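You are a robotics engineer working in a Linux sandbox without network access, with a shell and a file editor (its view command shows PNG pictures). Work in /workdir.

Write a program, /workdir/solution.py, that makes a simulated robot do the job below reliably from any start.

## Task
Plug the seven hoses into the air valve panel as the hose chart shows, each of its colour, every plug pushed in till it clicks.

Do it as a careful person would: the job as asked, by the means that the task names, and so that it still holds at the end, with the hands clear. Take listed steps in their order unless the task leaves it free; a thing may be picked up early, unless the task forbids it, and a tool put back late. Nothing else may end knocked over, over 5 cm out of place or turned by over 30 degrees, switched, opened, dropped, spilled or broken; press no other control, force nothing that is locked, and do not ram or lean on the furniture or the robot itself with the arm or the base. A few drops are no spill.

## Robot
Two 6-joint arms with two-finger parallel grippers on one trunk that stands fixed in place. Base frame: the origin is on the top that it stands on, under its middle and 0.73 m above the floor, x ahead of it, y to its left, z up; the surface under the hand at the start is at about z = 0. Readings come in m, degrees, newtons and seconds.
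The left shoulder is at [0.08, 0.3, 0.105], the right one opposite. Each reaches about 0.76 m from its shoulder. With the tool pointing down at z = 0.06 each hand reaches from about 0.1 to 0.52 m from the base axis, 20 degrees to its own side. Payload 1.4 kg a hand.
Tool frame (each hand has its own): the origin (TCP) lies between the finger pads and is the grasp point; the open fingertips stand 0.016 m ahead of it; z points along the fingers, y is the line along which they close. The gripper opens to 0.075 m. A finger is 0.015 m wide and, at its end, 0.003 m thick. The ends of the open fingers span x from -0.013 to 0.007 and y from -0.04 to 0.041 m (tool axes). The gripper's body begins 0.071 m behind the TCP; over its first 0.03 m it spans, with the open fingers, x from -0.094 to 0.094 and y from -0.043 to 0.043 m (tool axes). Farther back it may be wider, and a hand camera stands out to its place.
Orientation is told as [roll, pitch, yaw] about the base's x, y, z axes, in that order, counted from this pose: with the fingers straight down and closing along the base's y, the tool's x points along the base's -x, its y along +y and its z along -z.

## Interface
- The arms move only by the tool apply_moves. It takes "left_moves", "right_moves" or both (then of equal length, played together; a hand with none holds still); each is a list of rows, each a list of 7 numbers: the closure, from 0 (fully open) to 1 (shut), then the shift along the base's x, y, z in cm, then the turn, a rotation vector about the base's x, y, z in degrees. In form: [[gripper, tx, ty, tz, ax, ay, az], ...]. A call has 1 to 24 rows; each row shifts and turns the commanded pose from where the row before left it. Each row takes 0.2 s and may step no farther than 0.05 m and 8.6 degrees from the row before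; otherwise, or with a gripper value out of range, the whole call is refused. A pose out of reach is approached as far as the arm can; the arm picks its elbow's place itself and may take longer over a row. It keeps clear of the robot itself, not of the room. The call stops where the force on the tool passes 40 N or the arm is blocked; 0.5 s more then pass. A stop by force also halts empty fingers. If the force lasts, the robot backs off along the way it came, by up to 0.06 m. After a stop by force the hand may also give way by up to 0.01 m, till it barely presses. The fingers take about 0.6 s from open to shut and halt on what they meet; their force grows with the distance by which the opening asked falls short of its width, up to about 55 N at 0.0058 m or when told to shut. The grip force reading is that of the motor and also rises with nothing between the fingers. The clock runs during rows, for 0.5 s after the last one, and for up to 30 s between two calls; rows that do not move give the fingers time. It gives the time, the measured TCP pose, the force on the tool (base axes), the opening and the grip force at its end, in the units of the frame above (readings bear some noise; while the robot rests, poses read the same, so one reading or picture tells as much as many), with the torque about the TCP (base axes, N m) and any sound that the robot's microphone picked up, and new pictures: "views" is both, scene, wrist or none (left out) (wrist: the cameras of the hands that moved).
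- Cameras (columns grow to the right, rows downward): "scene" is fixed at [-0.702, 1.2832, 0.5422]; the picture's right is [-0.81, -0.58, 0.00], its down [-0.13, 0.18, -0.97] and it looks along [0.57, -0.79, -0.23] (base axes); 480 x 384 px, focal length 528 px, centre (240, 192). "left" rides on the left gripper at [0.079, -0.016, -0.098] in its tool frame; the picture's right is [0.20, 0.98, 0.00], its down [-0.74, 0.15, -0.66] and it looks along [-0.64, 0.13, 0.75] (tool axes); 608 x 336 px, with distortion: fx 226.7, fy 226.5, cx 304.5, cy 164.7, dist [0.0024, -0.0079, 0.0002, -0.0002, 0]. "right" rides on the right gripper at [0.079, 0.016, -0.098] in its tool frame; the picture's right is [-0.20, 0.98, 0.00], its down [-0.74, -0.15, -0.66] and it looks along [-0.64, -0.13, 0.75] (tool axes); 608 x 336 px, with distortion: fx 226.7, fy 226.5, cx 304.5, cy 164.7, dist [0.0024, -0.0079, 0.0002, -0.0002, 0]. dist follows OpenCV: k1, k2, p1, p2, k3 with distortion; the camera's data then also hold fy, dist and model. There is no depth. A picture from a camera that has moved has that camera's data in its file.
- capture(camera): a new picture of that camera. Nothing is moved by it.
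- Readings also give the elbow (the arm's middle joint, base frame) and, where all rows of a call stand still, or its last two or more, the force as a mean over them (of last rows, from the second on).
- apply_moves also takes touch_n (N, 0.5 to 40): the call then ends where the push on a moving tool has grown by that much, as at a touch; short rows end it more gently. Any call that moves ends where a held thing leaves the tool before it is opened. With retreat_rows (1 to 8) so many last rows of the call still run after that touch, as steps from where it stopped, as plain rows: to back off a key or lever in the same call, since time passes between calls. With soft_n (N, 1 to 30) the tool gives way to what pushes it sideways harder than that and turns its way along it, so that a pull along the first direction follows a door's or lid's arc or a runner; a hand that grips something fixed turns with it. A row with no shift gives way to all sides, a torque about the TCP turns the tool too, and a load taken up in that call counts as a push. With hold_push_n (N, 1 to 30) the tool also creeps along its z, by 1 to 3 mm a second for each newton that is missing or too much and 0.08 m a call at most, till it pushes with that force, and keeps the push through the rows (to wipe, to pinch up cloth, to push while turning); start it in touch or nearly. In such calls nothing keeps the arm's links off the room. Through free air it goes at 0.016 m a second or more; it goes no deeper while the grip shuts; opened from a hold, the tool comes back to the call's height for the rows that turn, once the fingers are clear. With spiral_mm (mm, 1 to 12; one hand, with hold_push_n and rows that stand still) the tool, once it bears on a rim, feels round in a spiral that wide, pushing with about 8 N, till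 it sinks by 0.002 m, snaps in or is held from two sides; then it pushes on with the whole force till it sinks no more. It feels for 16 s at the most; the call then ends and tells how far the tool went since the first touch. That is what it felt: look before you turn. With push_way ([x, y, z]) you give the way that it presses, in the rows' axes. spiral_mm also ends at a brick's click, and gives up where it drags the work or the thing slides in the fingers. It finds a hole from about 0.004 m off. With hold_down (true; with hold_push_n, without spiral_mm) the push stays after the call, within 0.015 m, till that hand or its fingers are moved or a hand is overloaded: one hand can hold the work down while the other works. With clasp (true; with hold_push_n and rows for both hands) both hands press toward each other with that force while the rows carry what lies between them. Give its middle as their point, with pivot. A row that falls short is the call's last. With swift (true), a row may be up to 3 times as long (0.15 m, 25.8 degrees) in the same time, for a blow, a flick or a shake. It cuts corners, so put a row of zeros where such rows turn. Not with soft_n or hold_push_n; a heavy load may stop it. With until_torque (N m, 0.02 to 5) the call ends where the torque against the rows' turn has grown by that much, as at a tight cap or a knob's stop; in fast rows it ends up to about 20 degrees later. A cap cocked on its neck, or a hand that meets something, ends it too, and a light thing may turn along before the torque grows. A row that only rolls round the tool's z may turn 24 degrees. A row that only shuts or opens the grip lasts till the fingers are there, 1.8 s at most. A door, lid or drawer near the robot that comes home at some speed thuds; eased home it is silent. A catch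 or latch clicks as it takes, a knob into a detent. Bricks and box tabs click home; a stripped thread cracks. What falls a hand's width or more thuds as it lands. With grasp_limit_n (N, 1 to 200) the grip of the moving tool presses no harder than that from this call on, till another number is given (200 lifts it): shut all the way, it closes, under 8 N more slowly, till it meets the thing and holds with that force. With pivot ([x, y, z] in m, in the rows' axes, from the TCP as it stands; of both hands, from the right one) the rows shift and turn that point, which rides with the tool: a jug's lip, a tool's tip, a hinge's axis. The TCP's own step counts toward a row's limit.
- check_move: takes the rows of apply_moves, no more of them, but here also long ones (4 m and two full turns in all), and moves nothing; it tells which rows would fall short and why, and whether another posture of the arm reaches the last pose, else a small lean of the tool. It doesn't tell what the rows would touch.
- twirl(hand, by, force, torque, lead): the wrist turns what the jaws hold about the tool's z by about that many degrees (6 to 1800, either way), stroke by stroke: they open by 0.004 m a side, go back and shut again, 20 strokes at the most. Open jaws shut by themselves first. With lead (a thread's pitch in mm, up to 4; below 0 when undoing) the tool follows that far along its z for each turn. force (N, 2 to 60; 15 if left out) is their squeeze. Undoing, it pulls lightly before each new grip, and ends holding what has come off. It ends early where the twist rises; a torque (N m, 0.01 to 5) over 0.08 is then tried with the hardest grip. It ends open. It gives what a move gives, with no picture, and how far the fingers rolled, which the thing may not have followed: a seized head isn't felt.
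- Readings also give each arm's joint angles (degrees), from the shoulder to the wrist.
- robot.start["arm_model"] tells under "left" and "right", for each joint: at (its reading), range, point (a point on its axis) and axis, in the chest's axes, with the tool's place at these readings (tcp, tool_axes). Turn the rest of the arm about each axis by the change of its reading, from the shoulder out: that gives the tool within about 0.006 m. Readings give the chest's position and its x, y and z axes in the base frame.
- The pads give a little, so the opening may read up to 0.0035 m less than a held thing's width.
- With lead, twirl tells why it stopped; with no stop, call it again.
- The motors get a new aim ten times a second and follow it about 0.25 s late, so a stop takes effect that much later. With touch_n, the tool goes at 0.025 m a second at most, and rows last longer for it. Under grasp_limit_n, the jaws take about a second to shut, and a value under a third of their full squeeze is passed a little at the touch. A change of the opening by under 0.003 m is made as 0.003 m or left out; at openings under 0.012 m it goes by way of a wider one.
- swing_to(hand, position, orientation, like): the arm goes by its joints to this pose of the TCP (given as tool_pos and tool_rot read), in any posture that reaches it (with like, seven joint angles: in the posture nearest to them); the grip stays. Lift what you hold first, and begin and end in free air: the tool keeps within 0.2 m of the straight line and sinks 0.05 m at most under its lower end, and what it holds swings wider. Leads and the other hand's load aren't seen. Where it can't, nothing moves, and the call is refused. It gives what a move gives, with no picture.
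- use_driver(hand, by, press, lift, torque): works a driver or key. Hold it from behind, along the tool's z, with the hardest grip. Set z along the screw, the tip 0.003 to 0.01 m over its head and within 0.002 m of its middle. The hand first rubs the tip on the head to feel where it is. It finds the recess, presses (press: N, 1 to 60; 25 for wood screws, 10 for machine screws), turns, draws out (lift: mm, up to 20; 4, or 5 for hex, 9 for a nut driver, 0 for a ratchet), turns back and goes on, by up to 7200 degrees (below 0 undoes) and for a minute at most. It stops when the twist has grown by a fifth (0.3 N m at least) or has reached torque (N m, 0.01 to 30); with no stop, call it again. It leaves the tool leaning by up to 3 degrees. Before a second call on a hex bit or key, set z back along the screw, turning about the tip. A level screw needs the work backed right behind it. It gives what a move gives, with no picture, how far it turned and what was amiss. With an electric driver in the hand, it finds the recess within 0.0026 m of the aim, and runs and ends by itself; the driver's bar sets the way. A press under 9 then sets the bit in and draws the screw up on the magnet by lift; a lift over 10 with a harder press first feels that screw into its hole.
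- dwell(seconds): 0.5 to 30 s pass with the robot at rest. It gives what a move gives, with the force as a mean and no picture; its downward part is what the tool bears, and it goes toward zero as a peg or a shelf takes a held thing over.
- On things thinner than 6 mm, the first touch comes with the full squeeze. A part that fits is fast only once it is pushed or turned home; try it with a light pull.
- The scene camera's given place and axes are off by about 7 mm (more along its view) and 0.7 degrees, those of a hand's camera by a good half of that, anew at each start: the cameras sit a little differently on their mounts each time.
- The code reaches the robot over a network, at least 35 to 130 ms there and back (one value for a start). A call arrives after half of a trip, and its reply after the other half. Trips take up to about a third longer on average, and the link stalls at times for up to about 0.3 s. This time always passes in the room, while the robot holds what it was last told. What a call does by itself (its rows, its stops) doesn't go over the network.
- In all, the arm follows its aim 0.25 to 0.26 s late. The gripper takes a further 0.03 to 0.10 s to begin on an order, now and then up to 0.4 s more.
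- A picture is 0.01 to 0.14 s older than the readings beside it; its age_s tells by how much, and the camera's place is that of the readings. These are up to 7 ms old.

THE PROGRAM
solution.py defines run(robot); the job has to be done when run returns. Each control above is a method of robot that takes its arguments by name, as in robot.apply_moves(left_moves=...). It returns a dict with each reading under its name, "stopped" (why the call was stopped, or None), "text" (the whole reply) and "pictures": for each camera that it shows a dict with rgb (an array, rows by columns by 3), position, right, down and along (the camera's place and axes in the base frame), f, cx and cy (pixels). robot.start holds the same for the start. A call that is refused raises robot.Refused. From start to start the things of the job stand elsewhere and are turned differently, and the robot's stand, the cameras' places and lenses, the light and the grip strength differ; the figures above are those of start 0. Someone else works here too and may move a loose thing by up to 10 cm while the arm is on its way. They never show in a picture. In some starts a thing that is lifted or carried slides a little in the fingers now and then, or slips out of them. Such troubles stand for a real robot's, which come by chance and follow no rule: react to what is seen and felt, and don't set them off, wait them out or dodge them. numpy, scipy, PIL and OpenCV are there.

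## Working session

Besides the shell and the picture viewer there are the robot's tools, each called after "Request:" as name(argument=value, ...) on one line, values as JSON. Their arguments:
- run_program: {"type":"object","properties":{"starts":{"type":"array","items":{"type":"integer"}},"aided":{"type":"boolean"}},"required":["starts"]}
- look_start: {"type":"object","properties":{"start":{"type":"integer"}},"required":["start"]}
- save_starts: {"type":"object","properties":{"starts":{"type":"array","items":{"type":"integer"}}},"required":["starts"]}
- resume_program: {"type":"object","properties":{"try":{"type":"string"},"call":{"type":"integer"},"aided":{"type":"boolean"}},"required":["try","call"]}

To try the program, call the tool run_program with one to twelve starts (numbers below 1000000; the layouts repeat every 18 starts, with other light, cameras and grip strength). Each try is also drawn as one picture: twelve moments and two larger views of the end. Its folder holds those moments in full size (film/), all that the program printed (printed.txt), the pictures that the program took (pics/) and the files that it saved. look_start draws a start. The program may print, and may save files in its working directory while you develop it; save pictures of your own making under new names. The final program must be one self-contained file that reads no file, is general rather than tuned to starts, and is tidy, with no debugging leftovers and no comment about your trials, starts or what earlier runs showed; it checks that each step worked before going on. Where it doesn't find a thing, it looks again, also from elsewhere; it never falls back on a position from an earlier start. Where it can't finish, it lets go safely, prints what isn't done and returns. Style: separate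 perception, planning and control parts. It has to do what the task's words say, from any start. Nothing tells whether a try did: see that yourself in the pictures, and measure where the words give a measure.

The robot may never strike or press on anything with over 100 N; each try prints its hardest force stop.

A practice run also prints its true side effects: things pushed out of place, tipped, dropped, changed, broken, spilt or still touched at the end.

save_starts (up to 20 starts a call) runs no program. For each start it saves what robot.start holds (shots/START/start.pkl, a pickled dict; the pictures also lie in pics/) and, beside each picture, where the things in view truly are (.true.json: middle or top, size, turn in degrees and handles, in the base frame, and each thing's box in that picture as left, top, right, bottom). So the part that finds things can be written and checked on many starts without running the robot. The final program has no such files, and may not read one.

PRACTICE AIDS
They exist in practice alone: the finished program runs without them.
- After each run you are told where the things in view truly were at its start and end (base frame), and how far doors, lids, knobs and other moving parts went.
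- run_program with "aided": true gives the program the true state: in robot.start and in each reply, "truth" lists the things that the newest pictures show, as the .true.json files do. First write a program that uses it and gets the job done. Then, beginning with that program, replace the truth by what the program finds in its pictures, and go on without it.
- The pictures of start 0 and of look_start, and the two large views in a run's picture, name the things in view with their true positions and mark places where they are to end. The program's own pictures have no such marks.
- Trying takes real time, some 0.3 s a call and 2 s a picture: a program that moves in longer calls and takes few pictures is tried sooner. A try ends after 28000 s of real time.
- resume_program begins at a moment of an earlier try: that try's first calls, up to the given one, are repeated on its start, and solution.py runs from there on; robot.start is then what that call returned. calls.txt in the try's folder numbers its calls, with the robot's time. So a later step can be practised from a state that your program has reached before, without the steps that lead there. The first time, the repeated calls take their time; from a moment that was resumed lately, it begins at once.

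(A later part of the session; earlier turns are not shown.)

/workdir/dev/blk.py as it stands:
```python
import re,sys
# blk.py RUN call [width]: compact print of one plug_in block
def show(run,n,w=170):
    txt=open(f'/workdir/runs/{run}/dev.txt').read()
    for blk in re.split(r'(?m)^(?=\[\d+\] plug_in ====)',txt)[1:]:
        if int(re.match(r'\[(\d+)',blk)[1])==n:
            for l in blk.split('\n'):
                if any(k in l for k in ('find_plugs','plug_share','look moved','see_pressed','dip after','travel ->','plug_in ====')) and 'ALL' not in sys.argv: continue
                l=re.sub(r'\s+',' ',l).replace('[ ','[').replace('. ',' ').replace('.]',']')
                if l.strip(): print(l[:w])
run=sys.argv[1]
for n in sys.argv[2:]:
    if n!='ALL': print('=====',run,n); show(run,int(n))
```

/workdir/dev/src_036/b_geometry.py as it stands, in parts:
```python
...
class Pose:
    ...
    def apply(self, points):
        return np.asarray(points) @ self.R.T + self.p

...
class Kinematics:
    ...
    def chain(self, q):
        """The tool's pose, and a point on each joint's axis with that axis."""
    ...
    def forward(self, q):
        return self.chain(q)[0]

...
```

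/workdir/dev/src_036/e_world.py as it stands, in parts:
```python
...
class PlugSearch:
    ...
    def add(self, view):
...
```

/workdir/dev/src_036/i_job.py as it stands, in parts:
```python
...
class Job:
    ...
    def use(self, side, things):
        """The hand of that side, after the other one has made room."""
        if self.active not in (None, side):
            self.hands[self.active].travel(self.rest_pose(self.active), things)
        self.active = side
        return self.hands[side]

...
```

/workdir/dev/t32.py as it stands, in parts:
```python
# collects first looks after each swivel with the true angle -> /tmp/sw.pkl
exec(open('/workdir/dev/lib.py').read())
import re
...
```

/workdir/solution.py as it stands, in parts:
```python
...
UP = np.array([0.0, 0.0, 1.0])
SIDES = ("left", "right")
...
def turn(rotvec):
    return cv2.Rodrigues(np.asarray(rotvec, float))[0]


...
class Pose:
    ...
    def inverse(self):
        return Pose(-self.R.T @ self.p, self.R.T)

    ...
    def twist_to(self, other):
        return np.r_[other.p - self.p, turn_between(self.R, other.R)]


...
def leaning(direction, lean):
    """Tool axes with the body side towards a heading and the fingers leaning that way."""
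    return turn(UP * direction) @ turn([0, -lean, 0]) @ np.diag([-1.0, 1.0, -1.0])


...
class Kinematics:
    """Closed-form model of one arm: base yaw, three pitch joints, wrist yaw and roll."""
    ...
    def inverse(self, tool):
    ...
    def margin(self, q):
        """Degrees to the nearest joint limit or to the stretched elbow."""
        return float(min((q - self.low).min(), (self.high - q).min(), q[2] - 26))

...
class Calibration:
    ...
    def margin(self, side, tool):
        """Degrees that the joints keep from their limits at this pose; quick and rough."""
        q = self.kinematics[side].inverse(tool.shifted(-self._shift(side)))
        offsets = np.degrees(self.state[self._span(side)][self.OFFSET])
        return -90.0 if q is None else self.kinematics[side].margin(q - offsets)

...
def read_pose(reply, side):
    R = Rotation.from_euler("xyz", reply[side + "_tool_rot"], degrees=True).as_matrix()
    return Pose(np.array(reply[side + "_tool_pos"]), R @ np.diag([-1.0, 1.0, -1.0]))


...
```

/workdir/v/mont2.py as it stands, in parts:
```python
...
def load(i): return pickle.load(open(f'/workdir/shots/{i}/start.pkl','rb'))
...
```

View /workdir/v/a.png

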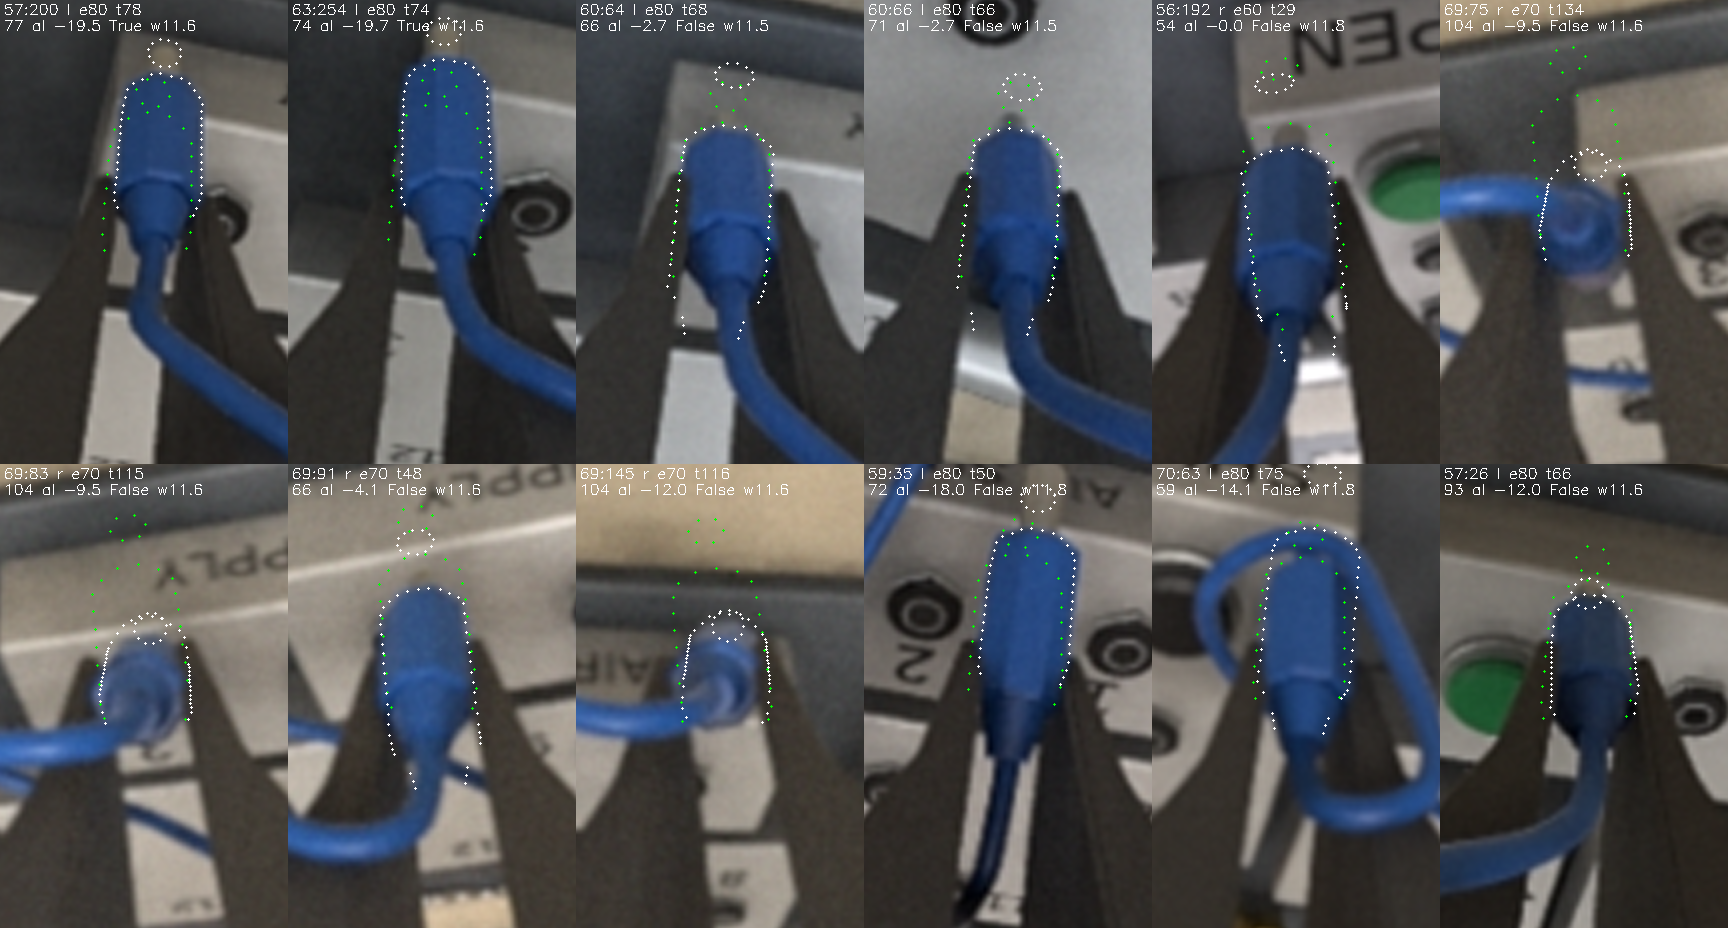

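```bash
cd /workdir; (python3 dev/blk.py 036_start55 42 163 296; python3 dev/blk.py 036_start58 43 213 266 289 313; python3 dev/blk.py 036_start64 239 324;  python3 dev/blk.py 036_start67 86 252) | grep -v STOP | cut -c1-200 | sed 's/find_again -> True blue/fa/'
```

```text
===== 036_start55 42
[55] scan -> blue [244 -6 23] ax[3 -5.2 -8 ] sc 0.60| truth d[-7 3 -0] tilt 37 (est 37) views 6 sure 1 (66.3s)
[57] take right blue [244 -6 23] ax[3 -5.2 -8 ] sc 0.60 | p[7.5 0 13.1] phi 20 along -7.5 | tool [236 -8 35] h 74 lean 52 o 44 ol -1 cost 5.3 gap 14 side 29
[59] fa [237 -6 23] ax[3.3 -4.3 -8.4] sc 0.60 drop 0.0 err [20.8 27.8 -40.1] | truth d[-0 2 -1] tilt 37 (est 33) (1.8s)
[62] fa [240 0 29] ax[3.8 -3.8 -8.4] sc 0.60 drop -5.1 err [5.9 6.9 13.1] | truth d[-4 -4 -7] tilt 37 (est 32) 
[65] fa [242 1 36] ax[3.7 -4.2 -8.3] sc 0.60 drop -11.5 err [2 3.2 20.1] | truth d[-5 -5 -13] tilt 37 (est 34) (1.6s)
[70] fa [240 -1 22] ax[3.5 -4.2 -8.4] sc 0.60 drop 0.0 err [-0.9 1.5 -11.3] | truth d[-3 -3 1] tilt 37 (est 33) 
[74] fa [242 2 35] ax[3.6 -4.2 -8.3] sc 0.60 drop -11.2 err [3.6 2.4 19.7] | truth d[-6 -6 -12] tilt 37 (est 34) (1.7s)
[74] TROUBLE take the blue plug keeps moving away
===== 036_start55 163
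[167] scan -> blue [236 40 12] ax[-5.7 -7.4 -3.6] sc 0.96| truth d[-1 -0 -1] tilt 72 (est 69) views 2 sure 1 (12.7s)
[169] take left blue [236 40 12] ax[-5.7 -7.4 -3.6] sc 0.96 | p[-10.3 0 12.4] phi 170 along -11.0 | tool [236 51 25] h -142 lean 36 o 30 ol 1 cost 6.4 gap 29 side 33
[172] fa [236 41 12] ax[-5.8 -7.6 -2.8] sc 0.96 drop 0.0 err [4.1 -3.6 -42.4] | truth d[-1 -0 -1] tilt 72 (est 74) (1.7s)
[175] fa [235 39 10] ax[-6 -7.4 -3 ] sc 0.96 drop 0.3 err [0.2 -3.5 -2.9] | truth d[-0 1 1] tilt 72 (est 72) (1.7s)
[179] fa [236 37 8] ax[-7.1 -6.8 -1.8] sc 0.96 drop 0.5 err [3.4 -5.4 -6.2] | truth d[-1 3 3] tilt 72 (est 80) 
[183] fa [236 37 7] ax[-6.6 -7.3 -1.8] sc 0.96 drop 0.5 err [-3.5 -3.1 -20.7] | truth d[-1 3 3] tilt 72 (est 80) 
[187] fa [236 34 6] ax[-6.5 -7.3 -1.9] sc 0.96 drop 0.4 err [1 -6.5 -6.9] | truth d[-1 6 4] tilt 72 (est 79) 
[187] TROUBLE take the blue plug keeps moving away
===== 036_start55 296
[308] scan -> blue [238 60 25] ax[3 -1.7 -9.4] sc 0.55| truth d[-1 -1 -1] tilt 20 (est 20) views 4 sure 1 (53.7s)
[308] take left blue [238 60 25] ax[3 -1.7 -9.4] sc 0.55 | p[3.1 0 17.5] phi 70 along -7.5 | tool [233 66 42] h -99 lean 32 o 44 ol -1 cost 1.1 gap 9 side 19
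[310] fa [238 58 24] ax[3.3 -0.5 -9.4] sc 0.55 drop 0.0 err [6.5 -22.4 -37.7] | truth d[-2 1 1] tilt 20 (est 19) 
[313] fa [234 50 28] ax[4.9 1.8 -8.5] sc 0.55 drop -9.3 err [-5.8 -12.4 12.7] | truth d[-3 5 -6] tilt 34 (est 32) (1.5s)
[317] fa [231 44 23] ax[4.1 3 -8.6] sc 0.55 drop 0.0 err [-2.3 -8 -4.1] | truth d[-1 -2 -2] tilt 45 (est 30) 
[319] fa [231 48 20] ax[4.3 3.7 -8.2] sc 0.55 drop 0.0 err [-0 3.8 -4.5] | truth d[-0 -2 -3] tilt 59 (est 34) (1.5s)
[320] TROUBLE take the fingers did not close on the plug's body
[322] stopped by harness
[322] END sim 540 real 1216 pics 78
===== 036_start58 43
[51] scan -> blue [237 37 26] ax[1.9 -0.4 -9.8] sc 0.71| truth d[-2 0 -0] tilt 12 (est 11) views 3 sure 1 (35.0s)
[52] take right blue [237 37 26] ax[1.9 -0.4 -9.8] sc 0.71 | p[6.2 0 15.3] phi 40 along -7.5 | tool [230 31 40] h 58 lean 55 o 44 ol -1 cost 3.8 gap 15 side 11
[54] fa [236 37 26] ax[2.3 -0.3 -9.7] sc 0.71 drop 0.0 err [19.9 28.3 -29.4] | truth d[-1 0 0] tilt 12 (est 13) (2.3s)
[57] fa [236 36 37] ax[2.5 -0.3 -9.7] sc 0.71 drop -9.5 err [0 -0.4 22.7] | truth d[-0 1 -11] tilt 12 (est 15) 
[60] fa [234 36 26] ax[2.4 -0.2 -9.7] sc 0.71 drop 0.0 err [-0.9 -0.2 -10.5] | truth d[1 1 0] tilt 12 (est 14) 
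[64] fa [235 34 36] ax[2.7 0.1 -9.6] sc 0.71 drop -9.8 err [0.7 0 21.2] | truth d[0 3 -10] tilt 12 (est 16) 
[66] fa [236 37 26] ax[2.6 0.1 -9.7] sc 0.71 drop 0.0 err [2.6 2.5 -13.5] | truth d[-1 -0 -0] tilt 12 (est 15) 
[66] TROUBLE take the blue plug keeps moving away
===== 036_start58 213
[218] scan -> blue [240 76 12] ax[-6.1 -7.1 -3.5] sc 0.93| truth d[0 2 0] tilt 68 (est 69) views 2 sure 1 (15.5s)
[220] take left blue [240 76 12] ax[-6.1 -7.1 -3.5] sc 0.93 | p[-10.3 0 12.4] phi 170 along -11.0 | tool [240 89 22] h -155 lean 51 o 30 ol 1 cost 9.2 gap 30 side 48
[223] fa [248 79 11] ax[-4.1 -8.4 -3.4] sc 0.93 drop 0.0 err [6.5 -1 -35 ] | truth d[-7 -1 1] tilt 68 (est 70) 
[227] fa [240 76 9] ax[-6 -7 -3.9] sc 0.93 drop 3.9 err [-1.2 -5.6 -11.8] | truth d[1 2 3] tilt 68 (est 67) 
[231] fa [241 72 9] ax[-6 -7 -3.8] sc 0.93 drop 2.2 err [2.2 -8.8 -10.5] | truth d[1 4 4] tilt 67 (est 67) 
[235] fa [242 70 8] ax[-6.9 -6.4 -3.4] sc 0.93 drop 1.4 err [2.7 -4.1 -12.8] | truth d[0 6 5] tilt 67 (est 70) 
[239] fa [248 59 10] ax[-0.2 -8.4 -5.4] sc 0.93 drop 1.7 err [-1.9 -14.6 -12 ] | truth d[-5 9 6] tilt 58 (est 58) 
[239] TROUBLE take the blue plug keeps moving away
===== 036_start58 266
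[270] scan -> blue [245 61 17] ax[-4.2 -7.1 -5.7] sc 0.91| truth d[0 1 -1] tilt 55 (est 55) views 2 sure 1 (12.8s)
[270] take left blue [245 61 17] ax[-4.2 -7.1 -5.7] sc 0.91 | p[-6.9 0 11.8] phi 170 along -7.5 | tool [240 67 28] h -149 lean 47 o 44 ol 1 cost 5.2 gap 31 side 35
[272] fa [245 62 18] ax[-3.7 -7.1 -6.1] sc 0.91 drop 0.0 err [23.6 -5.1 -31.4] | truth d[-0 0 -1] tilt 55 (est 53) (2.2s)
[275] fa [243 66 15] ax[-3.4 -7.1 -6.2] sc 0.91 drop 8.3 err [0.8 3.5 -11.9] | truth d[2 -3 2] tilt 55 (est 51) 
[279] fa [243 64 14] ax[-3.3 -7.1 -6.2] sc 0.91 drop 8.0 err [6.1 -2.2 -17.3] | truth d[2 -2 3] tilt 55 (est 52) 
[283] fa [244 64 13] ax[-3.6 -7 -6.1] sc 0.91 drop 7.8 err [6.8 -1.7 -18.1] | truth d[1 -1 4] tilt 55 (est 52) 
[287] fa [244 63 13] ax[-3.6 -7 -6.1] sc 0.91 drop 7.8 err [5.3 -0.9 -18 ] | truth d[1 -1 4] tilt 55 (est 52) 
[287] TROUBLE take the blue plug keeps moving away
===== 036_start58 289
[294] scan -> blue [246 61 17] ax[-4.2 -7.2 -5.5] sc 0.89| truth d[-1 1 -0] tilt 55 (est 56) views 2 sure 1 (19.0s)
[294] take left blue [246 61 17] ax[-4.2 -7.2 -5.5] sc 0.89 | p[-6.5 0 13.1] phi 160 along -7.5 | tool [242 69 28] h -153 lean 46 o 44 ol 1 cost 6.2 gap 27 side 39
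[296] fa [246 62 18] ax[-4.2 -7.1 -5.7] sc 0.89 drop 0.0 err [22.6 -8.9 -35.2] | truth d[-1 1 -1] tilt 55 (est 55) 
[299] fa [249 61 16] ax[-0.6 -7.9 -6.1] sc 0.89 drop 1.9 err [0.4 -5.4 -6.3] | truth d[-5 1 1] tilt 55 (est 52) (1.6s)
[303] fa [242 66 15] ax[-2.3 -7.3 -6.5] sc 0.89 drop 7.6 err [-0.7 7.6 -21.9] | truth d[3 -4 2] tilt 55 (est 50) 
[307] fa [244 65 13] ax[-3.8 -7.1 -6 ] sc 0.89 drop 7.9 err [8.5 -2.4 -17 ] | truth d[1 -2 4] tilt 55 (est 53) (1.8s)
[311] fa [248 55 13] ax[-5.5 -6.4 -5.3] sc 0.89 drop -0.5 err [10.4 -13.6 -4.5] | truth d[-2 7 4] tilt 55 (est 58) 
[311] TROUBLE take the blue plug keeps moving away
===== 036_start58 313
[335] scan -> none views 9 sure 0 (97.0s)
[335] TROUBLE plug_in the other plug of the hose in socket 2 was not found
[335] stopped by harness
[335] END sim 553 real 1077 pics 74
===== 036_start64 239
[246] scan -> blue [237 -246 18] ax[2.4 7.5 -6.2] sc 0.80| truth d[-2 -3 1] tilt 50 (est 52) views 3 sure 1 (27.4s)
[246] take right blue [237 -246 18] ax[2.4 7.5 -6.2] sc 0.80 | p[-6.9 0 11.8] phi 170 along -7.5 | tool [230 -246 30] h 102 lean 48 o 44 ol 1 cost 5.0 gap 32 side 33
[247] > right hand out of reach, approached as far as the arm can: row 16 (row 16: the arm would meet the robot's body; short by 0.008 m and 0.0 degrees)
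[248] fa [237 -247 19] ax[2.3 7.5 -6.2] sc 0.80 drop 0.0 err [9.1 -17.4 -41 ] | truth d[-2 -2 -1] tilt 50 (est 51) 
[249] > right hand out of reach, approached as far as the arm can: row 1 (row 1: the arm would meet the robot's body; short by 0.006 m and 1.0 degrees)
[250] HELD UP q [70.8 -0.2 138.4 63.4 132.2 -11.4] goal [67.6 1.7 144.9 51.4 132.9 -17.3] from [70.3 0.1 139 62.1 132.3 -13.1] 5 "time_s: 389.6\nleft_tool_pos: [0.2125, 0
[250] TROUBLE run the right arm was held up
===== 036_start64 324
[324] take right blue [174 -524 7] ax[-5.2 8.5 0 ] sc 1.00 | p[11.5 0 10.5] phi 0 along -11.0 | tool [180 -534 17] h -59 lean 1 o 30 ol -1 cost 5.4 gap -1 side 1
[325] > heard: pop
[325] HELD UP q [-40.6 9.3 110.3 67 63.6 -3.4] goal [-64.8 9.3 108.9 60.1 87.7 -7 ] from [-3.7 3.2 104.4 63.6 85.4 -15 ] 10 "time_s: 522.0\nleft_tool_pos: [0.2126, 0.4554
[325] TROUBLE run the right arm was held up
[327] inspect 
[331] inspect -> [2] (7.7s)
[331] stopped by harness
[331] END sim 530 real 1270 pics 65
===== 036_start67 86
[98] scan -> blue [241 174 26] ax[0.1 -0.3 -10 ] sc 0.94| truth d[0 0 0] tilt 1 (est 2) views 5 sure 1 (56.2s)
[98] take left blue [241 174 26] ax[0.1 -0.3 -10 ] sc 0.94 | p[6.2 0 15.3] phi 40 along -7.5 | tool [233 176 41] h -15 lean 51 o 44 ol -1 cost 2.7 gap 11 side 1
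[100] fa [241 173 26] ax[-0 0.2 -10 ] sc 0.94 drop 0.0 err [24.4 -6.5 -42.8] | truth d[0 0 -0] tilt 1 (est 1) (1.5s)
[101] > left hand out of reach, approached as far as the arm can: row 3 (row 3: the arm would meet the robot's body; short by 0.005 m and 0.0 degrees)
[102] HELD UP q [61.8 -54.8 156.3 35.5 123.6 35.8] goal [57 -47.9 161.1 22.9 121.1 31.3] from [65.4 -57.1 155.1 38.7 126.4 38.1] 7 "time_s: 180.5\nleft_tool_pos: [0.2095,
[102] TROUBLE run the left arm was held up
===== 036_start67 252
[256] scan -> blue [241 128 8] ax[2.3 -9.6 1.4] sc 0.90| truth d[-2 1 1] tilt 99 (est 82) views 2 sure 1 (13.2s)
[256] take left blue [241 128 8] ax[2.3 -9.6 1.4] sc 0.90 | p[-10.3 0 12.4] phi 170 along -11.0 | tool [236 141 17] h -75 lean 20 o 30 ol 1 cost 4.9 gap 33 side 8
[258] fa [241 126 8] ax[2 -9.7 1.5] sc 0.90 drop 0.0 err [0.4 -1.5 -46.8] | truth d[-3 3 1] tilt 99 (est 81) (1.6s)
[261] fa [241 128 8] ax[2.2 -9.6 1.6] sc 0.90 drop 1.3 err [-0.9 0.9 -7.5] | truth d[-3 1 1] tilt 99 (est 81) (1.5s)
[265] take -> p[-7.1 -0 18.5] phi 171 along -8.8 w 11.8 (27.2s)
[265] stand_up wall [-105 -60] sense 1 slope 25 end 70
[267] measure_held -> p[-11.1 0 19.2] phi 171 along -12.8 w 11.8 | truth d[-4 0 5] tilt 73 (est 66) 
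[271] HELD UP q [40.9 -16.5 129.9 42.8 105.3 40.1] goal [41.1 -16.5 130.6 47.2 102.7 40.3] from [30.2 9.3 116.6 64.5 81.9 30.2] 21 "time_s: 459.4\nleft_tool_pos: [0.2677,
[271] TROUBLE run the left arm was held up
[271] put_down [227 204 70] h -0 lean 0
```

```bash
cd /workdir; grep -h "would meet" runs/03[3-6]*/dev.txt | sed 's/.*(row [0-9]*: //' | cut -c1-40 | sort | uniq -c; cat > dev/selfcol.py <<'E'

import pickle
def run(robot):
    st=robot.start; out=[]; rng=np.random.default_rng(0)
    for side in SIDES:
        K=Kinematics(side,st['arm_model'][side],st['chest position']); here=read_pose(st,side)
        for call in range(110):
            rows=[]; qs=[]; aim=here; turned=0; gone=0
            p=np.array([rng.uniform(0.08,0.3),K.sign*rng.uniform(-0.15,0.45),rng.uniform(0.02,0.12)]); d=rng.uniform(-1.6,1.6); lean=rng.uniform(-0.2,1.1); roll=rng.uniform(-0.8,0.8)
            for k in range(60):
                T=Pose(p+rng.normal(0,0.025,3)*(1,1,0.3),leaning(d+rng.normal(0,0.1),lean+rng.normal(0,0.1))@turn(UP*roll)); q=K.inverse(T)
                if q is None or K.margin(q)<1: continue
                tw=aim.twist_to(T); turned+=np.degrees(np.linalg.norm(tw[3:])); gone+=np.linalg.norm(tw[:3])
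                if turned>700 or gone>3.9 or len(rows)==24: break
                rows.append([0.6,*map(float,tw[:3]*100),*map(float,np.degrees(tw[3:]))]); qs.append(q); aim=T
            if rows:
                try: out.append((side,qs,robot.check_move(**{side+'_moves':rows})))
                except robot.Refused as e: print(e)
    pickle.dump([(s,q,{k:v for k,v in r.items() if k!='pictures'}) for s,q,r in out],open('self.pkl','wb'))
E
cat src/*.py dev/selfcol.py > solution.py
```

```text
     25 the arm would meet the robot's body; sho
```

Request:
run_program(starts=[55], aided=true)

```text
start 55: the program ran to its end; ended at 12 s after 190 calls; force stops 0; side effects: none; picture: runs/037_start55/film.png
truly, at the start (base frame, m): blue air hose middle [0.2, 0.331, 0.003]; blue hose plug middle [0.194, 0.249, 0.006], turned 169.0 degrees; blue hose plug middle [0.238, 0.259, 0.006], turned 172.0 degrees; blue air hose middle [0.375, -0.291, 0.003]; blue hose plug middle [0.356, -0.21, 0.006], turned 147.0 degrees; yellow air hose middle [0.317, 0.383, 0.003]; yellow hose plug middle [0.322, 0.277, 0.006], turned 163.0 degrees; yellow hose plug middle [0.365, 0.288, 0.006], turned 171.0 degrees; yellow air hose middle [0.421, -0.355, 0.003]; yellow hose plug middle [0.44, -0.25, 0.006], turned 141.0 degrees; yellow hose plug middle [0.482, -0.268, 0.006], turned 116.0 degrees; red air hose middle [0.44, 0.347, 0.003]; red hose plug middle [0.413, 0.26, 0.006], turned 152.0 degrees; red hose plug middle [0.458, 0.258, 0.006], turned 156.0 degrees; red air hose middle [0.544, 0.353, 0.003]; red hose plug middle [0.547, 0.261, 0.006], turned 171.0 degrees
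truly, at the end (base frame, m): blue air hose middle [0.2, 0.331, 0.003]; blue hose plug middle [0.194, 0.249, 0.006], turned 169.0 degrees; blue hose plug middle [0.238, 0.259, 0.006], turned 172.0 degrees; blue air hose middle [0.375, -0.291, 0.003]; blue hose plug middle [0.356, -0.21, 0.006], turned 147.0 degrees; yellow air hose middle [0.317, 0.383, 0.003]; yellow hose plug middle [0.322, 0.277, 0.006], turned 163.0 degrees; yellow hose plug middle [0.365, 0.288, 0.006], turned 171.0 degrees; yellow air hose middle [0.421, -0.355, 0.003]; yellow hose plug middle [0.44, -0.25, 0.006], turned 141.0 degrees; yellow hose plug middle [0.482, -0.268, 0.006], turned 116.0 degrees; red air hose middle [0.44, 0.347, 0.003]; red hose plug middle [0.413, 0.26, 0.006], turned 152.0 degrees; red hose plug middle [0.458, 0.258, 0.006], turned 156.0 degrees; red air hose middle [0.544, 0.353, 0.003]; red hose plug middle [0.547, 0.261, 0.006], turned 171.0 degrees
```

```bash
cd /workdir; cat > dev/t34.py <<'E'
exec(open('/workdir/dev/lib.py').read())
import re
O=pickle.load(open('/workdir/runs/037_start55/self.pkl','rb'))
st=pickle.load(open('/workdir/shots/1/start.pkl','rb')) if glob.glob('/workdir/shots/1/start.pkl') else None
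seen=set()
for s,q,r in O:
    k=re.sub(r'[\d.]+','#',r['text'])[:80]
    if k not in seen and len(seen)<6: seen.add(k); print(len(q),r['text'][:700]); print()
E
python3 dev/t34.py; ls shots | head -3
```

```text
24 every row is in reach

24 left hand would fall short: row 2, 14, 15, 24 (row 2: the arm would meet the robot's body; short by 0.004 m and 1.0 degrees; no clear posture reaches the last pose from here; it does with the tool turned by [-5.0, 14.0, 4.0] degrees about the base axes)

24 left hand would fall short: row 2, 8, 9, 10, 11, 12, 13, 14, 15, 16, 17, 19, 20, 21, 22, 23, 24 (row 2: the arm would meet the robot's body; short by 0.006 m and 12.0 degrees; no clear posture reaches the last pose from here; it does with the tool turned by [-14.0, -3.0, -4.0] degrees about the base axes)

6 left hand would fall short: row 3, 4 (row 3: the arm would meet the robot's body; short by 0.033 m and 4.0 degrees; no clear posture reaches the last pose from here; it does with the tool turned by [-7.0, 12.0, -6.0] degrees about the base axes)

24 left hand would fall short: row 18 (row 18: the arm would meet the robot's body; short by 0.03 m and 3.0 degrees; another posture of the arm reaches the last pose)

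24 left hand would fall short: row 6, 7, 8, 9, 10, 11, 12, 13, 14, 15, 16, 17, 18, 24 (row 6: the arm would meet the robot's body; short by 0.037 m and 21.0 degrees; no clear posture reaches the last pose from here; it does with the tool turned by [-13.0, -7.0, -2.0] degrees about the base axes)

0
1
10
```

```bash
cd /workdir; cat > dev/t34.py <<'E'
exec(open('/workdir/dev/lib.py').read())
import re
import matplotlib; matplotlib.use('Agg'); import matplotlib.pyplot as plt
O=pickle.load(open('/workdir/runs/037_start55/self.pkl','rb'))
st=pickle.load(open('/workdir/shots/1/start.pkl','rb'))
K={s:Kinematics(s,st['arm_model'][s],st['chest position']) for s in SIDES}
R=[]
for s,Q,r in O:
    m=re.search(r'short: row ([\d, ]+) \(row \d+: ([^;]*)',r['text']); bad=set(map(int,m[1].split(','))) if m else set()
    for k,q in enumerate(Q):
        T,at,ax=K[s].chain(q); f=np.array([1,K[s].sign,1])
        R.append((s,q,T,at,k+1 in bad,f))
print(len(R),sum(r[4] for r in R)); pickle.dump(R,open('/tmp/self.pkl','wb'))
E
python3 -c "import matplotlib" 2>&1; sed -i '/matplotlib/d' dev/t34.py; python3 dev/t34.py; cat > dev/t35.py <<'E'
exec(open('/workdir/dev/lib.py').read())
R=pickle.load(open('/tmp/self.pkl','rb'))
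im=np.full((700,1500,3),255,np.uint8)
for j,fn in enumerate((lambda r:r[3][3],lambda r:r[3][4],lambda r:r[2].p)):
    def px(p): return (int(j*500+120+p[0]*900),int(500-p[1]*900))
    cv2.circle(im,px((0,0)),int(0.055*900),(0,0,0),1); cv2.circle(im,px((0.06,0.3)),45,(0,0,0),1)
    for r in sorted(R,key=lambda r:r[4]): cv2.circle(im,px(fn(r)*r[5]),2,(0,0,255) if r[4] else (0,160,0),-1)
cv2.imwrite('/workdir/v/a.png',im)
E
python3 dev/t35.py
```

```text
Traceback (most recent call last):
  File "<string>", line 1, in <module>
    import matplotlib
ModuleNotFoundError: No module named 'matplotlib'
4032 1005
```

View /workdir/v/a.png

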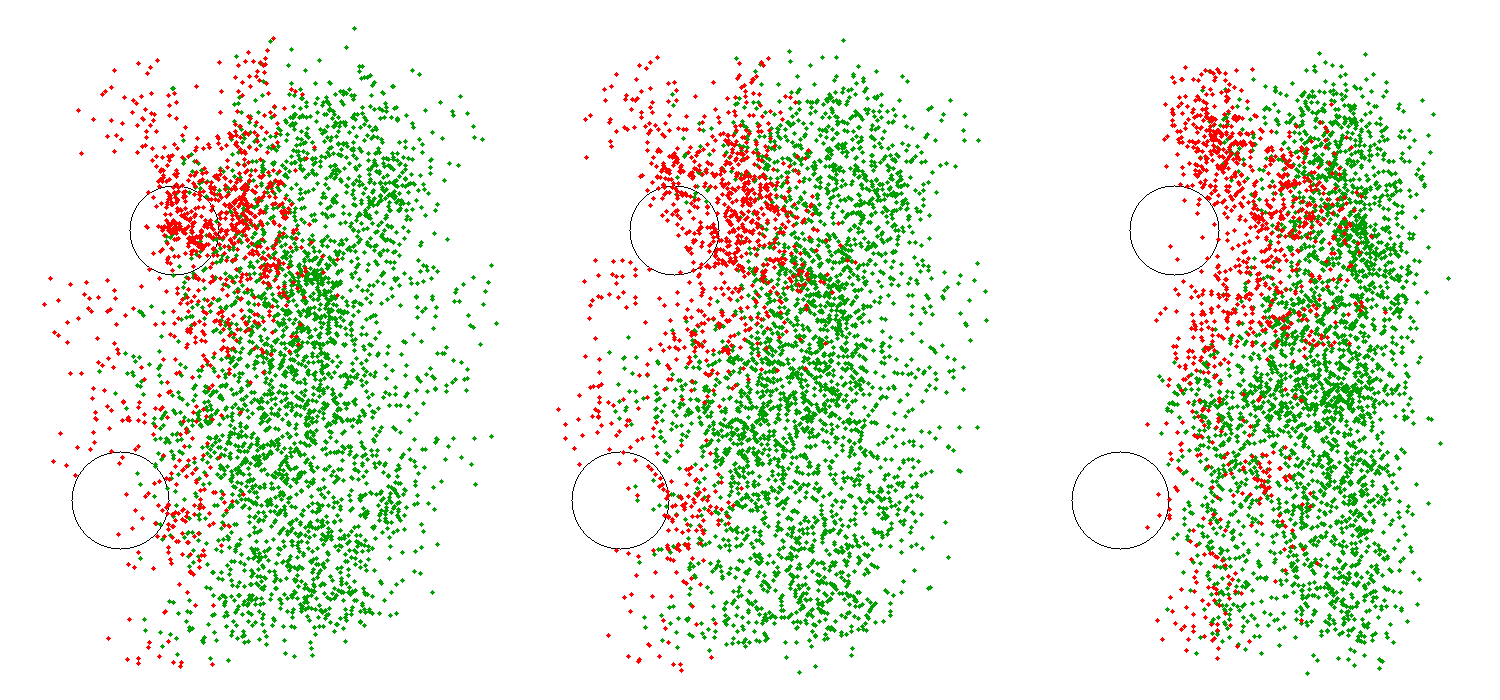

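```bash
cd /workdir; cat > dev/t35.py <<'E'
exec(open('/workdir/dev/lib.py').read())
from scipy.optimize import differential_evolution as de
R=pickle.load(open('/tmp/self.pkl','rb'))
bad=np.array([r[4] for r in R]); Q=np.array([r[1] for r in R])
T=[r[2] for r in R]; f=np.array([r[5] for r in R])
W=np.array([r[3][3] for r in R])*f; Hb=np.array([r[3][4] for r in R])*f
def pt(x): return np.array([t.apply(x) for t in T])*f
P0=pt([0,0,0]); PX=pt([1,0,0])-P0; PZ=pt([0,0,1])-P0
def score(g):
    return (bad&(g>0)).sum()*4+(~bad&(g<=0)).sum()
def gap(x):
    p=P0+x[0]*PX+x[1]*PZ
    d1=np.hypot(p[:,0]-0.06,p[:,1]-0.3)-x[2]; d2=np.hypot(p[:,0],p[:,1])-x[3]
    return np.minimum(np.minimum(d1,d2),(x[4]-Q[:,2])*0.002)
r=de(lambda x:score(gap(x)),[(-0.1,0.05),(-0.25,0),(0.05,0.25),(0.05,0.25),(130,175)],seed=0,popsize=30,maxiter=200,tol=0)
g=gap(r.x); print(r.x*1000,'missed',(bad&(g>0)).sum(),'false',(~bad&(g<=0)).sum())
for k in np.nonzero(bad&(g>0))[0][::4]: print(Q[k].round(),'%.0f'%(g[k]*1000),P0[k]*1000,end=' | ')
print()
for q in ([67.6,1.7,144.9,51.4,132.9,-17.3],[57,-47.9,161.1,22.9,121.1,31.3]):
    st=pickle.load(open('/workdir/shots/1/start.pkl','rb')); K=Kinematics('left',st['arm_model']['left'],st['chest position'])
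    t=K.forward(np.array(q)); p=t.apply([r.x[0],0,r.x[1]]); print(np.hypot(p[0]-.06,p[1]-.3),np.hypot(p[0],p[1]),K.low,K.high,K.base)
E
python3 dev/t35.py; grep -n "def margin" -A8 src/c_track.py
```

```text
[    -4.1    -124.81    147.21    110.52 174275.14] missed 99 false 426
[-50. -15. 126.  76.  94. -19.] 4 [124.13 415.03  94.57] | [-49. -14. 127.  74.  94. -26.] 10 [127.4  424.12  88.74] | [ 85.  15. 129.  -6. 149.  44.] 6 [219.7  -70.32  38.72] | [ 10. -15. 142.  37.  66. -34.] 38 [261.54 218.05  23.13] | [115. -27. 144.  27. 144.  11.] 18 [ 85.66  49.64 112.47] | [118. -22. 134.  46. 141.  25.] 20 [ 67.45  61.14 122.73] | [ 58. -14. 142.  56. 137.  59.] 12 [222.15 222.26  46.29] | [ 90.  52.  50.  75. 119.  56.] 60 [ 109.68 -165.47   36.62] | [ 94.  47.  61.  75. 127.  65.] 33 [ 102.   -138.77   37.11] | [ 95.  53.  46.  84. 131.  66.] 49 [ 102.54 -156.42   57.56] | [ -62.   -2.  130.   76.   68. -108.] 54 [152.12 426.34  37.88] | [ -67.   -7.  138.   75.   65. -107.] 23 [136.76 398.56  27.76] | [ 76. -15. 144.  47. 141.  46.] 13 [204.54 168.25  46.71] | [  4. -31. 139.  45.  84.  -9.] 7 [266.09 275.11  78.7 ] | [ 55. -29. 144.  66.  74.  97.] 3 [ 70.14 134.01  64.14] | [-100.  -17.  142.   50.   59.  -46.] 12 [ 90.56 473.16  31.26] | [-98. -15. 142.  49.  56. -49.] 17 [100.16 475.69  26.91] | [ 94. -15. 132.  79. 115. 105.] 23 [ 82.81 158.15  64.52] | [ 79.  18. 108.  56. 134.  92.] 13 [202.46  -5.41  32.48] | [103. -11. 123.  69. 128.  47.] 6 [ 92.92 101.71 105.41] | [101. -15. 127.  67. 131.  45.] 21 [110.49 113.17 104.4 ] | [ 81.  -3. 129.  57. 140.  55.] 29 [195.49 115.55  67.36] | [ 41. -18. 138.  56.  89. -45.] 16 [204.91 212.06  44.09] | [ 79. -10. 130.  81. 108. 104.] 29 [ 97.81 167.3   61.8 ] | [ 87.  31. 100.  18. 110.  10.] 27 [ 130.91 -162.65   -0.92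] | 
0.1513517935606921 0.23304348665469501 [-148.  -88.    2.  -88.    2. -118.] [173. 118. 175.  88. 178. 118.] [0.06 0.3  0.1 ]
0.1316982390619259 0.2342084451747006 [-148.  -88.    2.  -88.    2. -118.] [173. 118. 175.  88. 178. 118.] [0.06 0.3  0.1 ]
251:    def margin(self, side, tool):
252-        """Degrees that the joints keep from their limits at this pose; quick and rough."""
253-        q = self.kinematics[side].inverse(tool.shifted(-self._shift(side)))
254-        offsets = np.degrees(self.state[self._span(side)][self.OFFSET])
255-        return -90.0 if q is None else self.kinematics[side].margin(q - offsets)
256-
257-    def camera(self, side, q):
258-        return self.tool(side, q) @ self.mount(side)
259-
```

```bash
cd /workdir; cat > dev/t35.py <<'E'
exec(open('/workdir/dev/lib.py').read())
from scipy.optimize import differential_evolution as de
R=pickle.load(open('/tmp/self.pkl','rb'))
R=[r for r in R if r[2].p[0]>0.13 and r[2].p[2]>0.01]
bad=np.array([r[4] for r in R]); Q=np.array([r[1] for r in R]); print(len(R),bad.sum())
T=[r[2] for r in R]; f=np.array([r[5] for r in R]); AT=np.array([r[3] for r in R])*f[:,None]
def pt(x): return np.array([t.apply(x) for t in T])*f
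P0=pt([0,0,0]); PX=pt([1,0,0])-P0; PZ=pt([0,0,1])-P0
def seg(p,a,b):
    t=np.clip(((p-a)*(b-a)).sum(1)/((b-a)**2).sum(1),0,1); return np.linalg.norm(p-a-t[:,None]*(b-a),axis=1)
def score(g): return (bad&(g>0)).sum()*4+(~bad&(g<=0)).sum()
def gap1(x):
    p=P0+x[0]*PX+x[1]*PZ; r=P0+x[4]*PX+x[5]*PZ
    return np.minimum(np.linalg.norm(p-AT[:,1]-x[6]*(AT[:,2]-AT[:,1])-x[7]*UP,axis=1)-x[2],np.hypot(r[:,0],r[:,1])-x[3])
def gap2(x):
    p=P0+x[0]*PX+x[1]*PZ
    return np.minimum(np.linalg.norm(p-AT[:,1],axis=1)-x[2],np.hypot(p[:,0],p[:,1])-x[3])
def gap3(x):
    return np.minimum(np.linalg.norm(AT[:,4]-AT[:,1],axis=1)-x[2],np.hypot(AT[:,4,0],AT[:,4,1])-x[3])
def gap4(x):
    return np.minimum(np.linalg.norm(AT[:,4]-AT[:,1]-x[0]*UP,axis=1)-x[2],np.hypot(AT[:,4,0],AT[:,4,1])-x[3])
for gap in (gap1,gap2,gap3,gap4):
  r=de(lambda x:score(gap(x)),[(-0.1,0.05),(-0.25,0),(0.05,0.25),(0.05,0.25),(-0.1,0.05),(-0.25,0),(-0.3,0.6),(-0.1,0.1)],seed=0,popsize=20,maxiter=150,tol=0)
  g=gap(r.x); print(r.x*1000,'missed',(bad&(g>0)).sum(),'false',(~bad&(g<=0)).sum())
  if gap is gap1:
    for k in np.nonzero(bad&(g>0))[0][::3]: print(Q[k].round(),'%.0f'%(g[k]*1000),(P0[k]*1000).round(),end=' | ')
    print()
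E
python3 dev/t35.py
```

```text
3202 514
[   3.93 -132.18  146.69   99.15  -13.47 -156.15  178.28   19.39] missed 38 false 273
[-61. -13. 122.  65.  85. -32.] 35 [147. 478.  94.] | [ 10. -21. 141.  37.  71. -17.] 18 [268. 219.  47.] | [ 19. -27. 144.  39.  75.  -9.] 2 [239. 197.  50.] | [ 58. -14. 142.  56. 137.  59.] 4 [222. 222.  46.] | [ -62.   -2.  130.   76.   68. -108.] 43 [152. 426.  38.] | [ -67.   -7.  138.   75.   65. -107.] 18 [137. 399.  28.] | [ 76. -15. 144.  47. 141.  46.] 6 [205. 168.  47.] | [  4. -31. 139.  45.  84.  -9.] 4 [266. 275.  79.] | [ 30. -34. 139.  72. 109. 110.] 15 [202. 237.  78.] | [ 79.  15. 114.  46. 137.  82.] 9 [212.  -7.  34.] | [ 80.  -6. 140.  59. 154.  64.] 10 [217. 172.  69.] | [ 41. -18. 138.  56.  89. -45.] 6 [205. 212.  44.] | [ 40. -32. 157.  19. 112. -10.] 3 [269. 215.  32.] | 
[ 15.64 -84.37 132.52 124.56 -14.77 -55.91 112.78 -50.75] missed 38 false 290
[ -11.33 -148.14  199.    120.79    4.93 -198.82  366.46  -11.89] missed 32 false 561
[ 40.18 -73.54 171.97 120.85 -44.53 -27.25 314.17  -3.75] missed 30 false 499
```

```bash
cd /workdir; cat >> dev/t35.py <<'E'
st=pickle.load(open('/workdir/shots/1/start.pkl','rb')); K=Kinematics('left',st['arm_model']['left'],st['chest position'])
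for q in ([67.6,1.7,144.9,51.4,132.9,-17.3],[70.8,-0.2,138.4,63.4,132.2,-11.4],[57,-47.9,161.1,22.9,121.1,31.3],[61.8,-54.8,156.3,35.5,123.6,35.8]):
    t,at,_=K.chain(np.array(q)); print(t.p,[ '%.0f'%(1000*np.linalg.norm(t.apply([0,0,z])-at[1])) for z in (-0.06,-0.085,-0.13)],[ '%.0f'%(1000*np.linalg.norm(t.apply([0,0,z])-K.base)) for z in (-0.06,-0.085,-0.13)])
def gap5(x):
    p=P0+x[1]*PZ
    return np.minimum(np.linalg.norm(p-AT[:,0],axis=1)-x[2],np.hypot(p[:,0],p[:,1])-x[3])
r=de(lambda x:score(gap5(x)),[(-0.1,0.05),(-0.25,0),(0.05,0.25),(0.05,0.25)],seed=0,popsize=20,maxiter=150,tol=0)
g=gap5(r.x); print(r.x*1000,'missed',(bad&(g>0)).sum(),'false',(~bad&(g<=0)).sum())
for lo in np.arange(-0.04,0.06,0.01): s=(g>lo)&(g<=lo+0.01); print('%.0f: %d/%d'%(lo*1000,bad[s].sum(),s.sum()),end='  ')
E
sed -i 's/^for gap in (gap1,gap2,gap3,gap4):/for gap in ():/' dev/t35.py; python3 dev/t35.py; sed -n 150,335p src/c_track.py
```

```text
3202 514
[0.22 0.24 0.03] ['139', '132', '130'] ['156', '150', '150']
[0.21 0.23 0.06] ['137', '136', '144'] ['154', '154', '163']
[0.23 0.17 0.05] ['154', '135', '110'] ['173', '155', '129']
[0.21 0.17 0.08] ['136', '121', '104'] ['155', '141', '122']
[-27.66 -94.47 161.78 129.47] missed 32 false 354
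-40: 80/119  -30: 61/124  -20: 48/127  -10: 45/168  0: 11/162  10: 10/176  20: 5/184  30: 2/205  40: 2/194  50: 1/196      view = view.cut_off(np.where(cv2.dilate(covered.astype(np.uint8), np.ones((5, 5), np.uint8)), 0, np.inf))

    def outline(current):
        points, tangents, outward = panel_outline(current.pose.p, filled)
        keep = current.shows(points)
        return points[keep], tangents[keep], outward[keep]

    distance = max(np.linalg.norm(view.pose.p), 0.12)
    spread = math.sqrt(np.trace(covariance[:3, :3]) / distance ** 2 + np.trace(covariance[3:, 3:]))
    shift_reach = int(min(2 * spread * view.focal[0], 36))
    reaches = (8, 6, 4, 3, 2, 2) if shift_reach > 12 else (4, 3, 2, 2)
    return fit_camera(view, view.grey, outline, covariance, reaches, 7.0, shift_reach)


def search_panel(view):
    """The panel's likeliest x, y and yaw in one view, with a score, by its light blocks on the dark plate."""
    cell, corner, shape, half = 0.004, np.array([-0.1, -0.75]), (230, 375), 56
    level = grid(corner[0] + cell * np.arange(shape[0]), corner[1] + cell * np.arange(shape[1]), [BLOCK_TOP])
    light = view.sample(np.log(view.grey + 10), level).reshape(shape)
    shown = view.shows(level).reshape(shape).astype(np.float32)
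    mean = cv2.GaussianBlur(light * shown, (0, 0), 8) / (cv2.GaussianBlur(shown, (0, 0), 8) + 1e-3)
    light = np.clip(light - mean, -0.2, 0.2) * shown
    offsets = grid(*[cell * np.arange(-half, half + 1)] * 2, [0.0])
    holes = cKDTree(np.vstack([*SOCKETS.values(), BUTTONS]))
    best = (0.0, None)
    for yaw in np.radians(np.arange(-32, 33, 4)):
        local = offsets @ turn(UP * yaw)
        inside = box_distance(local, np.c_[np.vstack([PLATE, BLOCKS]), [[-1, 1]] * (len(BLOCKS) + 1)]) < 0
        bright = inside[:, 1:].any(1) & (holes.query(local[:, :2])[0] > 0.008)
        pattern = (bright - bright[inside[:, 0]].mean()) * inside[:, 0]
        scores = cv2.matchTemplate(light, pattern.reshape(2 * half + 1, -1).astype(np.float32), cv2.TM_CCORR)
        if scores.max() > best[0]:
            place = corner + cell * (np.array(np.unravel_index(scores.argmax(), scores.shape)) + half)
            best = (float(scores.max()), np.r_[place, yaw])
    return best


def find_chart_dots(view, panel):
    """Where green spots of the right size lie behind the panel, in its frame."""
    red, green, blue = view.rgb.astype(float).transpose(2, 0, 1)
    mask = (green > 1.35 * red + 5) & (green > 1.15 * blue) & (view.horizon > 0)
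    _, _, stats, centres = cv2.connectedComponentsWithStats(mask.astype(np.uint8))
    places = view.on_level(centres[1:], DOT_HEIGHT)
    areas = stats[1:, cv2.CC_STAT_AREA] * (view.depth(places) / view.focal[0]) ** 2
    return [dot for dot, area in zip(panel.local(places), areas)
            if 1.5e-4 < area < 9e-4 and PLATE[1] < dot[0] < 0.4 and abs(dot[1]) < 0.5]


class Calibration:
    """Kalman filter for where the panel, the tools and the hand cameras truly are.

    Its state: the panel's x, y and yaw, and for each arm the joints' offsets, their sag under
    gravity, the camera's place on its mount, a shift of the whole arm, and a rest that fades as
    the arm moves on.
    """

    SPREADS = np.r_[[0.03] * 6, [0.002] * 6, [0.003] * 3, [0.006] * 3, [0.003] * 3, [0.0004] * 3, [0.0025] * 6]
    OFFSET, SAG, MOUNT = slice(0, 6), slice(6, 12), slice(12, 18)
    SHIFT, DRIFT, SLACK = slice(18, 21), slice(21, 24), slice(24, 30)

    def __init__(self, kinematics, mounts):
        self.kinematics, self.mounts = kinematics, mounts
        self.state = np.zeros(3 + 2 * len(self.SPREADS))
        self.covariance = np.diag(np.r_[np.zeros(3), self.SPREADS, self.SPREADS] ** 2)
        self.last_q = {}
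        for side, arm in kinematics.items():
            # In the middle of its reach an arm reads its position well, whatever its joints' offsets.
            middle = Pose(arm.base * [1, 1, 0] + [0.33, 0, 0.11], np.diag([-1.0, 1.0, -1.0]))
            _, at, axes = arm.chain(arm.inverse(middle))
            mix = np.eye(len(self.state))
            mix[self._span(side), self._span(side)][self.SHIFT, self.OFFSET] = -np.cross(axes, middle.p - at).T
            self.covariance = mix @ self.covariance @ mix.T

    def _span(self, side):
        first = 3 + SIDES.index(side) * len(self.SPREADS)
        return slice(first, first + len(self.SPREADS))

    @property
    def panel(self):
        return Pose(np.r_[self.state[:2], 0.0], turn(UP * self.state[2]))

    def mount(self, side):
        return self.mounts[side].moved(self.state[self._span(side)][self.MOUNT])

    def _joint_error(self, side, q):
        x = self.state[self._span(side)]
        return np.degrees(x[self.OFFSET] + x[self.SLACK] + x[self.SAG] * self.kinematics[side].gravity_torques(q))

    def _shift(self, side):
        x = self.state[self._span(side)]
        return x[self.SHIFT] + x[self.DRIFT]

    def tool(self, side, q):
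        """The tool's true pose at these joint readings."""
        return self.kinematics[side].forward(q + self._joint_error(side, q)).shifted(self._shift(side))

    def joints(self, side, tool):
        """The joint readings at which the tool truly has this pose, or None."""
        q = self.kinematics[side].inverse(tool.shifted(-self._shift(side)))
        return None if q is None else q - self._joint_error(side, q - self._joint_error(side, q))

    def margin(self, side, tool):
        """Degrees that the joints keep from their limits at this pose; quick and rough."""
        q = self.kinematics[side].inverse(tool.shifted(-self._shift(side)))
        offsets = np.degrees(self.state[self._span(side)][self.OFFSET])
        return -90.0 if q is None else self.kinematics[side].margin(q - offsets)

    def camera(self, side, q):
        return self.tool(side, q) @ self.mount(side)

    def arm_moved(self, side, q):
        travel = np.abs(q - self.last_q.get(side, q)).max()
        self.last_q[side] = q
        rest = np.arange(self.DRIFT.start, self.SLACK.stop)
        index, keep = self._span(side).start + rest, math.exp(-travel / 30)
        self.state[index] *= keep
        self.covariance[index] *= keep
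        self.covariance[:, index] *= keep
        self.covariance[index, index] += (1 - keep ** 2) * self.SPREADS[rest] ** 2

    def strained(self, side):
        """A copy that allows for this arm being bent by a push."""
        other = copy.copy(self)
        other.state, other.covariance = self.state.copy(), self.covariance.copy()
        slack = self._span(side).start + np.arange(self.SLACK.start, self.SLACK.stop)
        other.covariance[slack, slack] += 0.008 ** 2
        return other

    def place_panel(self, place):
        """Starts the panel's estimate anew."""
        self.state[:3] = place
        self.covariance[:3], self.covariance[:, :3] = 0, 0
        self.covariance[:3, :3] = np.diag([0.025, 0.025, 0.05]) ** 2

    def _update(self, jacobian, twist, information, floor):
        """Takes in a fitted twist; the fit had this filter's own spread as its prior."""
        spread = jacobian @ self.covariance @ jacobian.T
        evidence = (information + np.linalg.inv(spread)) @ twist
        soften = np.linalg.inv(np.eye(6) + information @ np.diag(np.repeat(floor, 3) ** 2))
        information, evidence = soften @ information, soften @ evidence
        gain = self.covariance @ jacobian.T @ np.linalg.inv(np.eye(6) + information @ spread)
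        self.state += gain @ evidence
        self.covariance -= gain @ information @ jacobian @ self.covariance
        self.covariance = (self.covariance + self.covariance.T) / 2

    def see_fingers(self, side, view, opening):
        """Learns the camera's place on its mount from the open fingers."""
        jacobian = np.zeros((6, len(self.state)))
        jacobian[:, self._span(side)][:, self.MOUNT] = np.eye(6)
        spread = jacobian @ self.covariance @ jacobian.T
        outline, mount = finger_outline(side, opening), self.mount(side)
        image = 250 * np.log(view.grey + 150)
        starts = [np.zeros(6)] + [s * np.sqrt(np.diag(spread)) * (np.arange(6) == k)
                                  for k in range(3) for s in (-1.5, 1.5)]
        fits = []
        for start in starts:
            twist, _, matched = fit_camera(view.at(mount.moved(start)), image, lambda _: outline, spread,
                                           (12, 8, 5, 3, 2), 6.0, 0)
            fits.append((matched.mean(), start + twist))
            if matched.mean() > 0.85:
                break
        share, twist = max(fits, key=lambda fit: fit[0])
        if share < 0.6:
            return False
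        _, information, _ = fit_camera(view.at(mount.moved(twist)), image, lambda _: outline, spread, (2,), 6.0, 0)
        self._update(jacobian, twist, information, (1e-4, 1e-3))
        return True

    def see_panel(self, side, q, view, filled):
        """Learns from the panel's edges in a hand camera's picture; returns how many matched."""
        panel, tool, camera = self.panel, self.tool(side, q), self.camera(side, q)
        _, at, axes = self.kinematics[side].chain(q)
        by_joint = np.vstack([np.cross(axes, camera.p - at).T, axes.T])
        jacobian = np.zeros((6, len(self.state)))
        jacobian[:2, :2] = -np.eye(2)
        jacobian[:, 2] = -np.r_[np.cross(UP, camera.p - panel.p), UP]
        jacobian[:, self._span(side)] = np.hstack([
            by_joint, by_joint * self.kinematics[side].gravity_torques(q), np.kron(np.eye(2), tool.R),
            np.eye(6)[:, :3], np.eye(6)[:, :3], by_joint])
        jacobian = np.kron(np.eye(2), panel.R.T) @ jacobian
        spread = jacobian @ self.covariance @ jacobian.T
        twist, information, matched = track_panel(view.at(panel.inverse() @ camera), spread, filled)
        if matched.sum() < 45 or matched.mean() < 0.45:
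            return 0
        self._update(jacobian, twist, information, (1e-4, 4e-4))
        return int(matched.sum())
```

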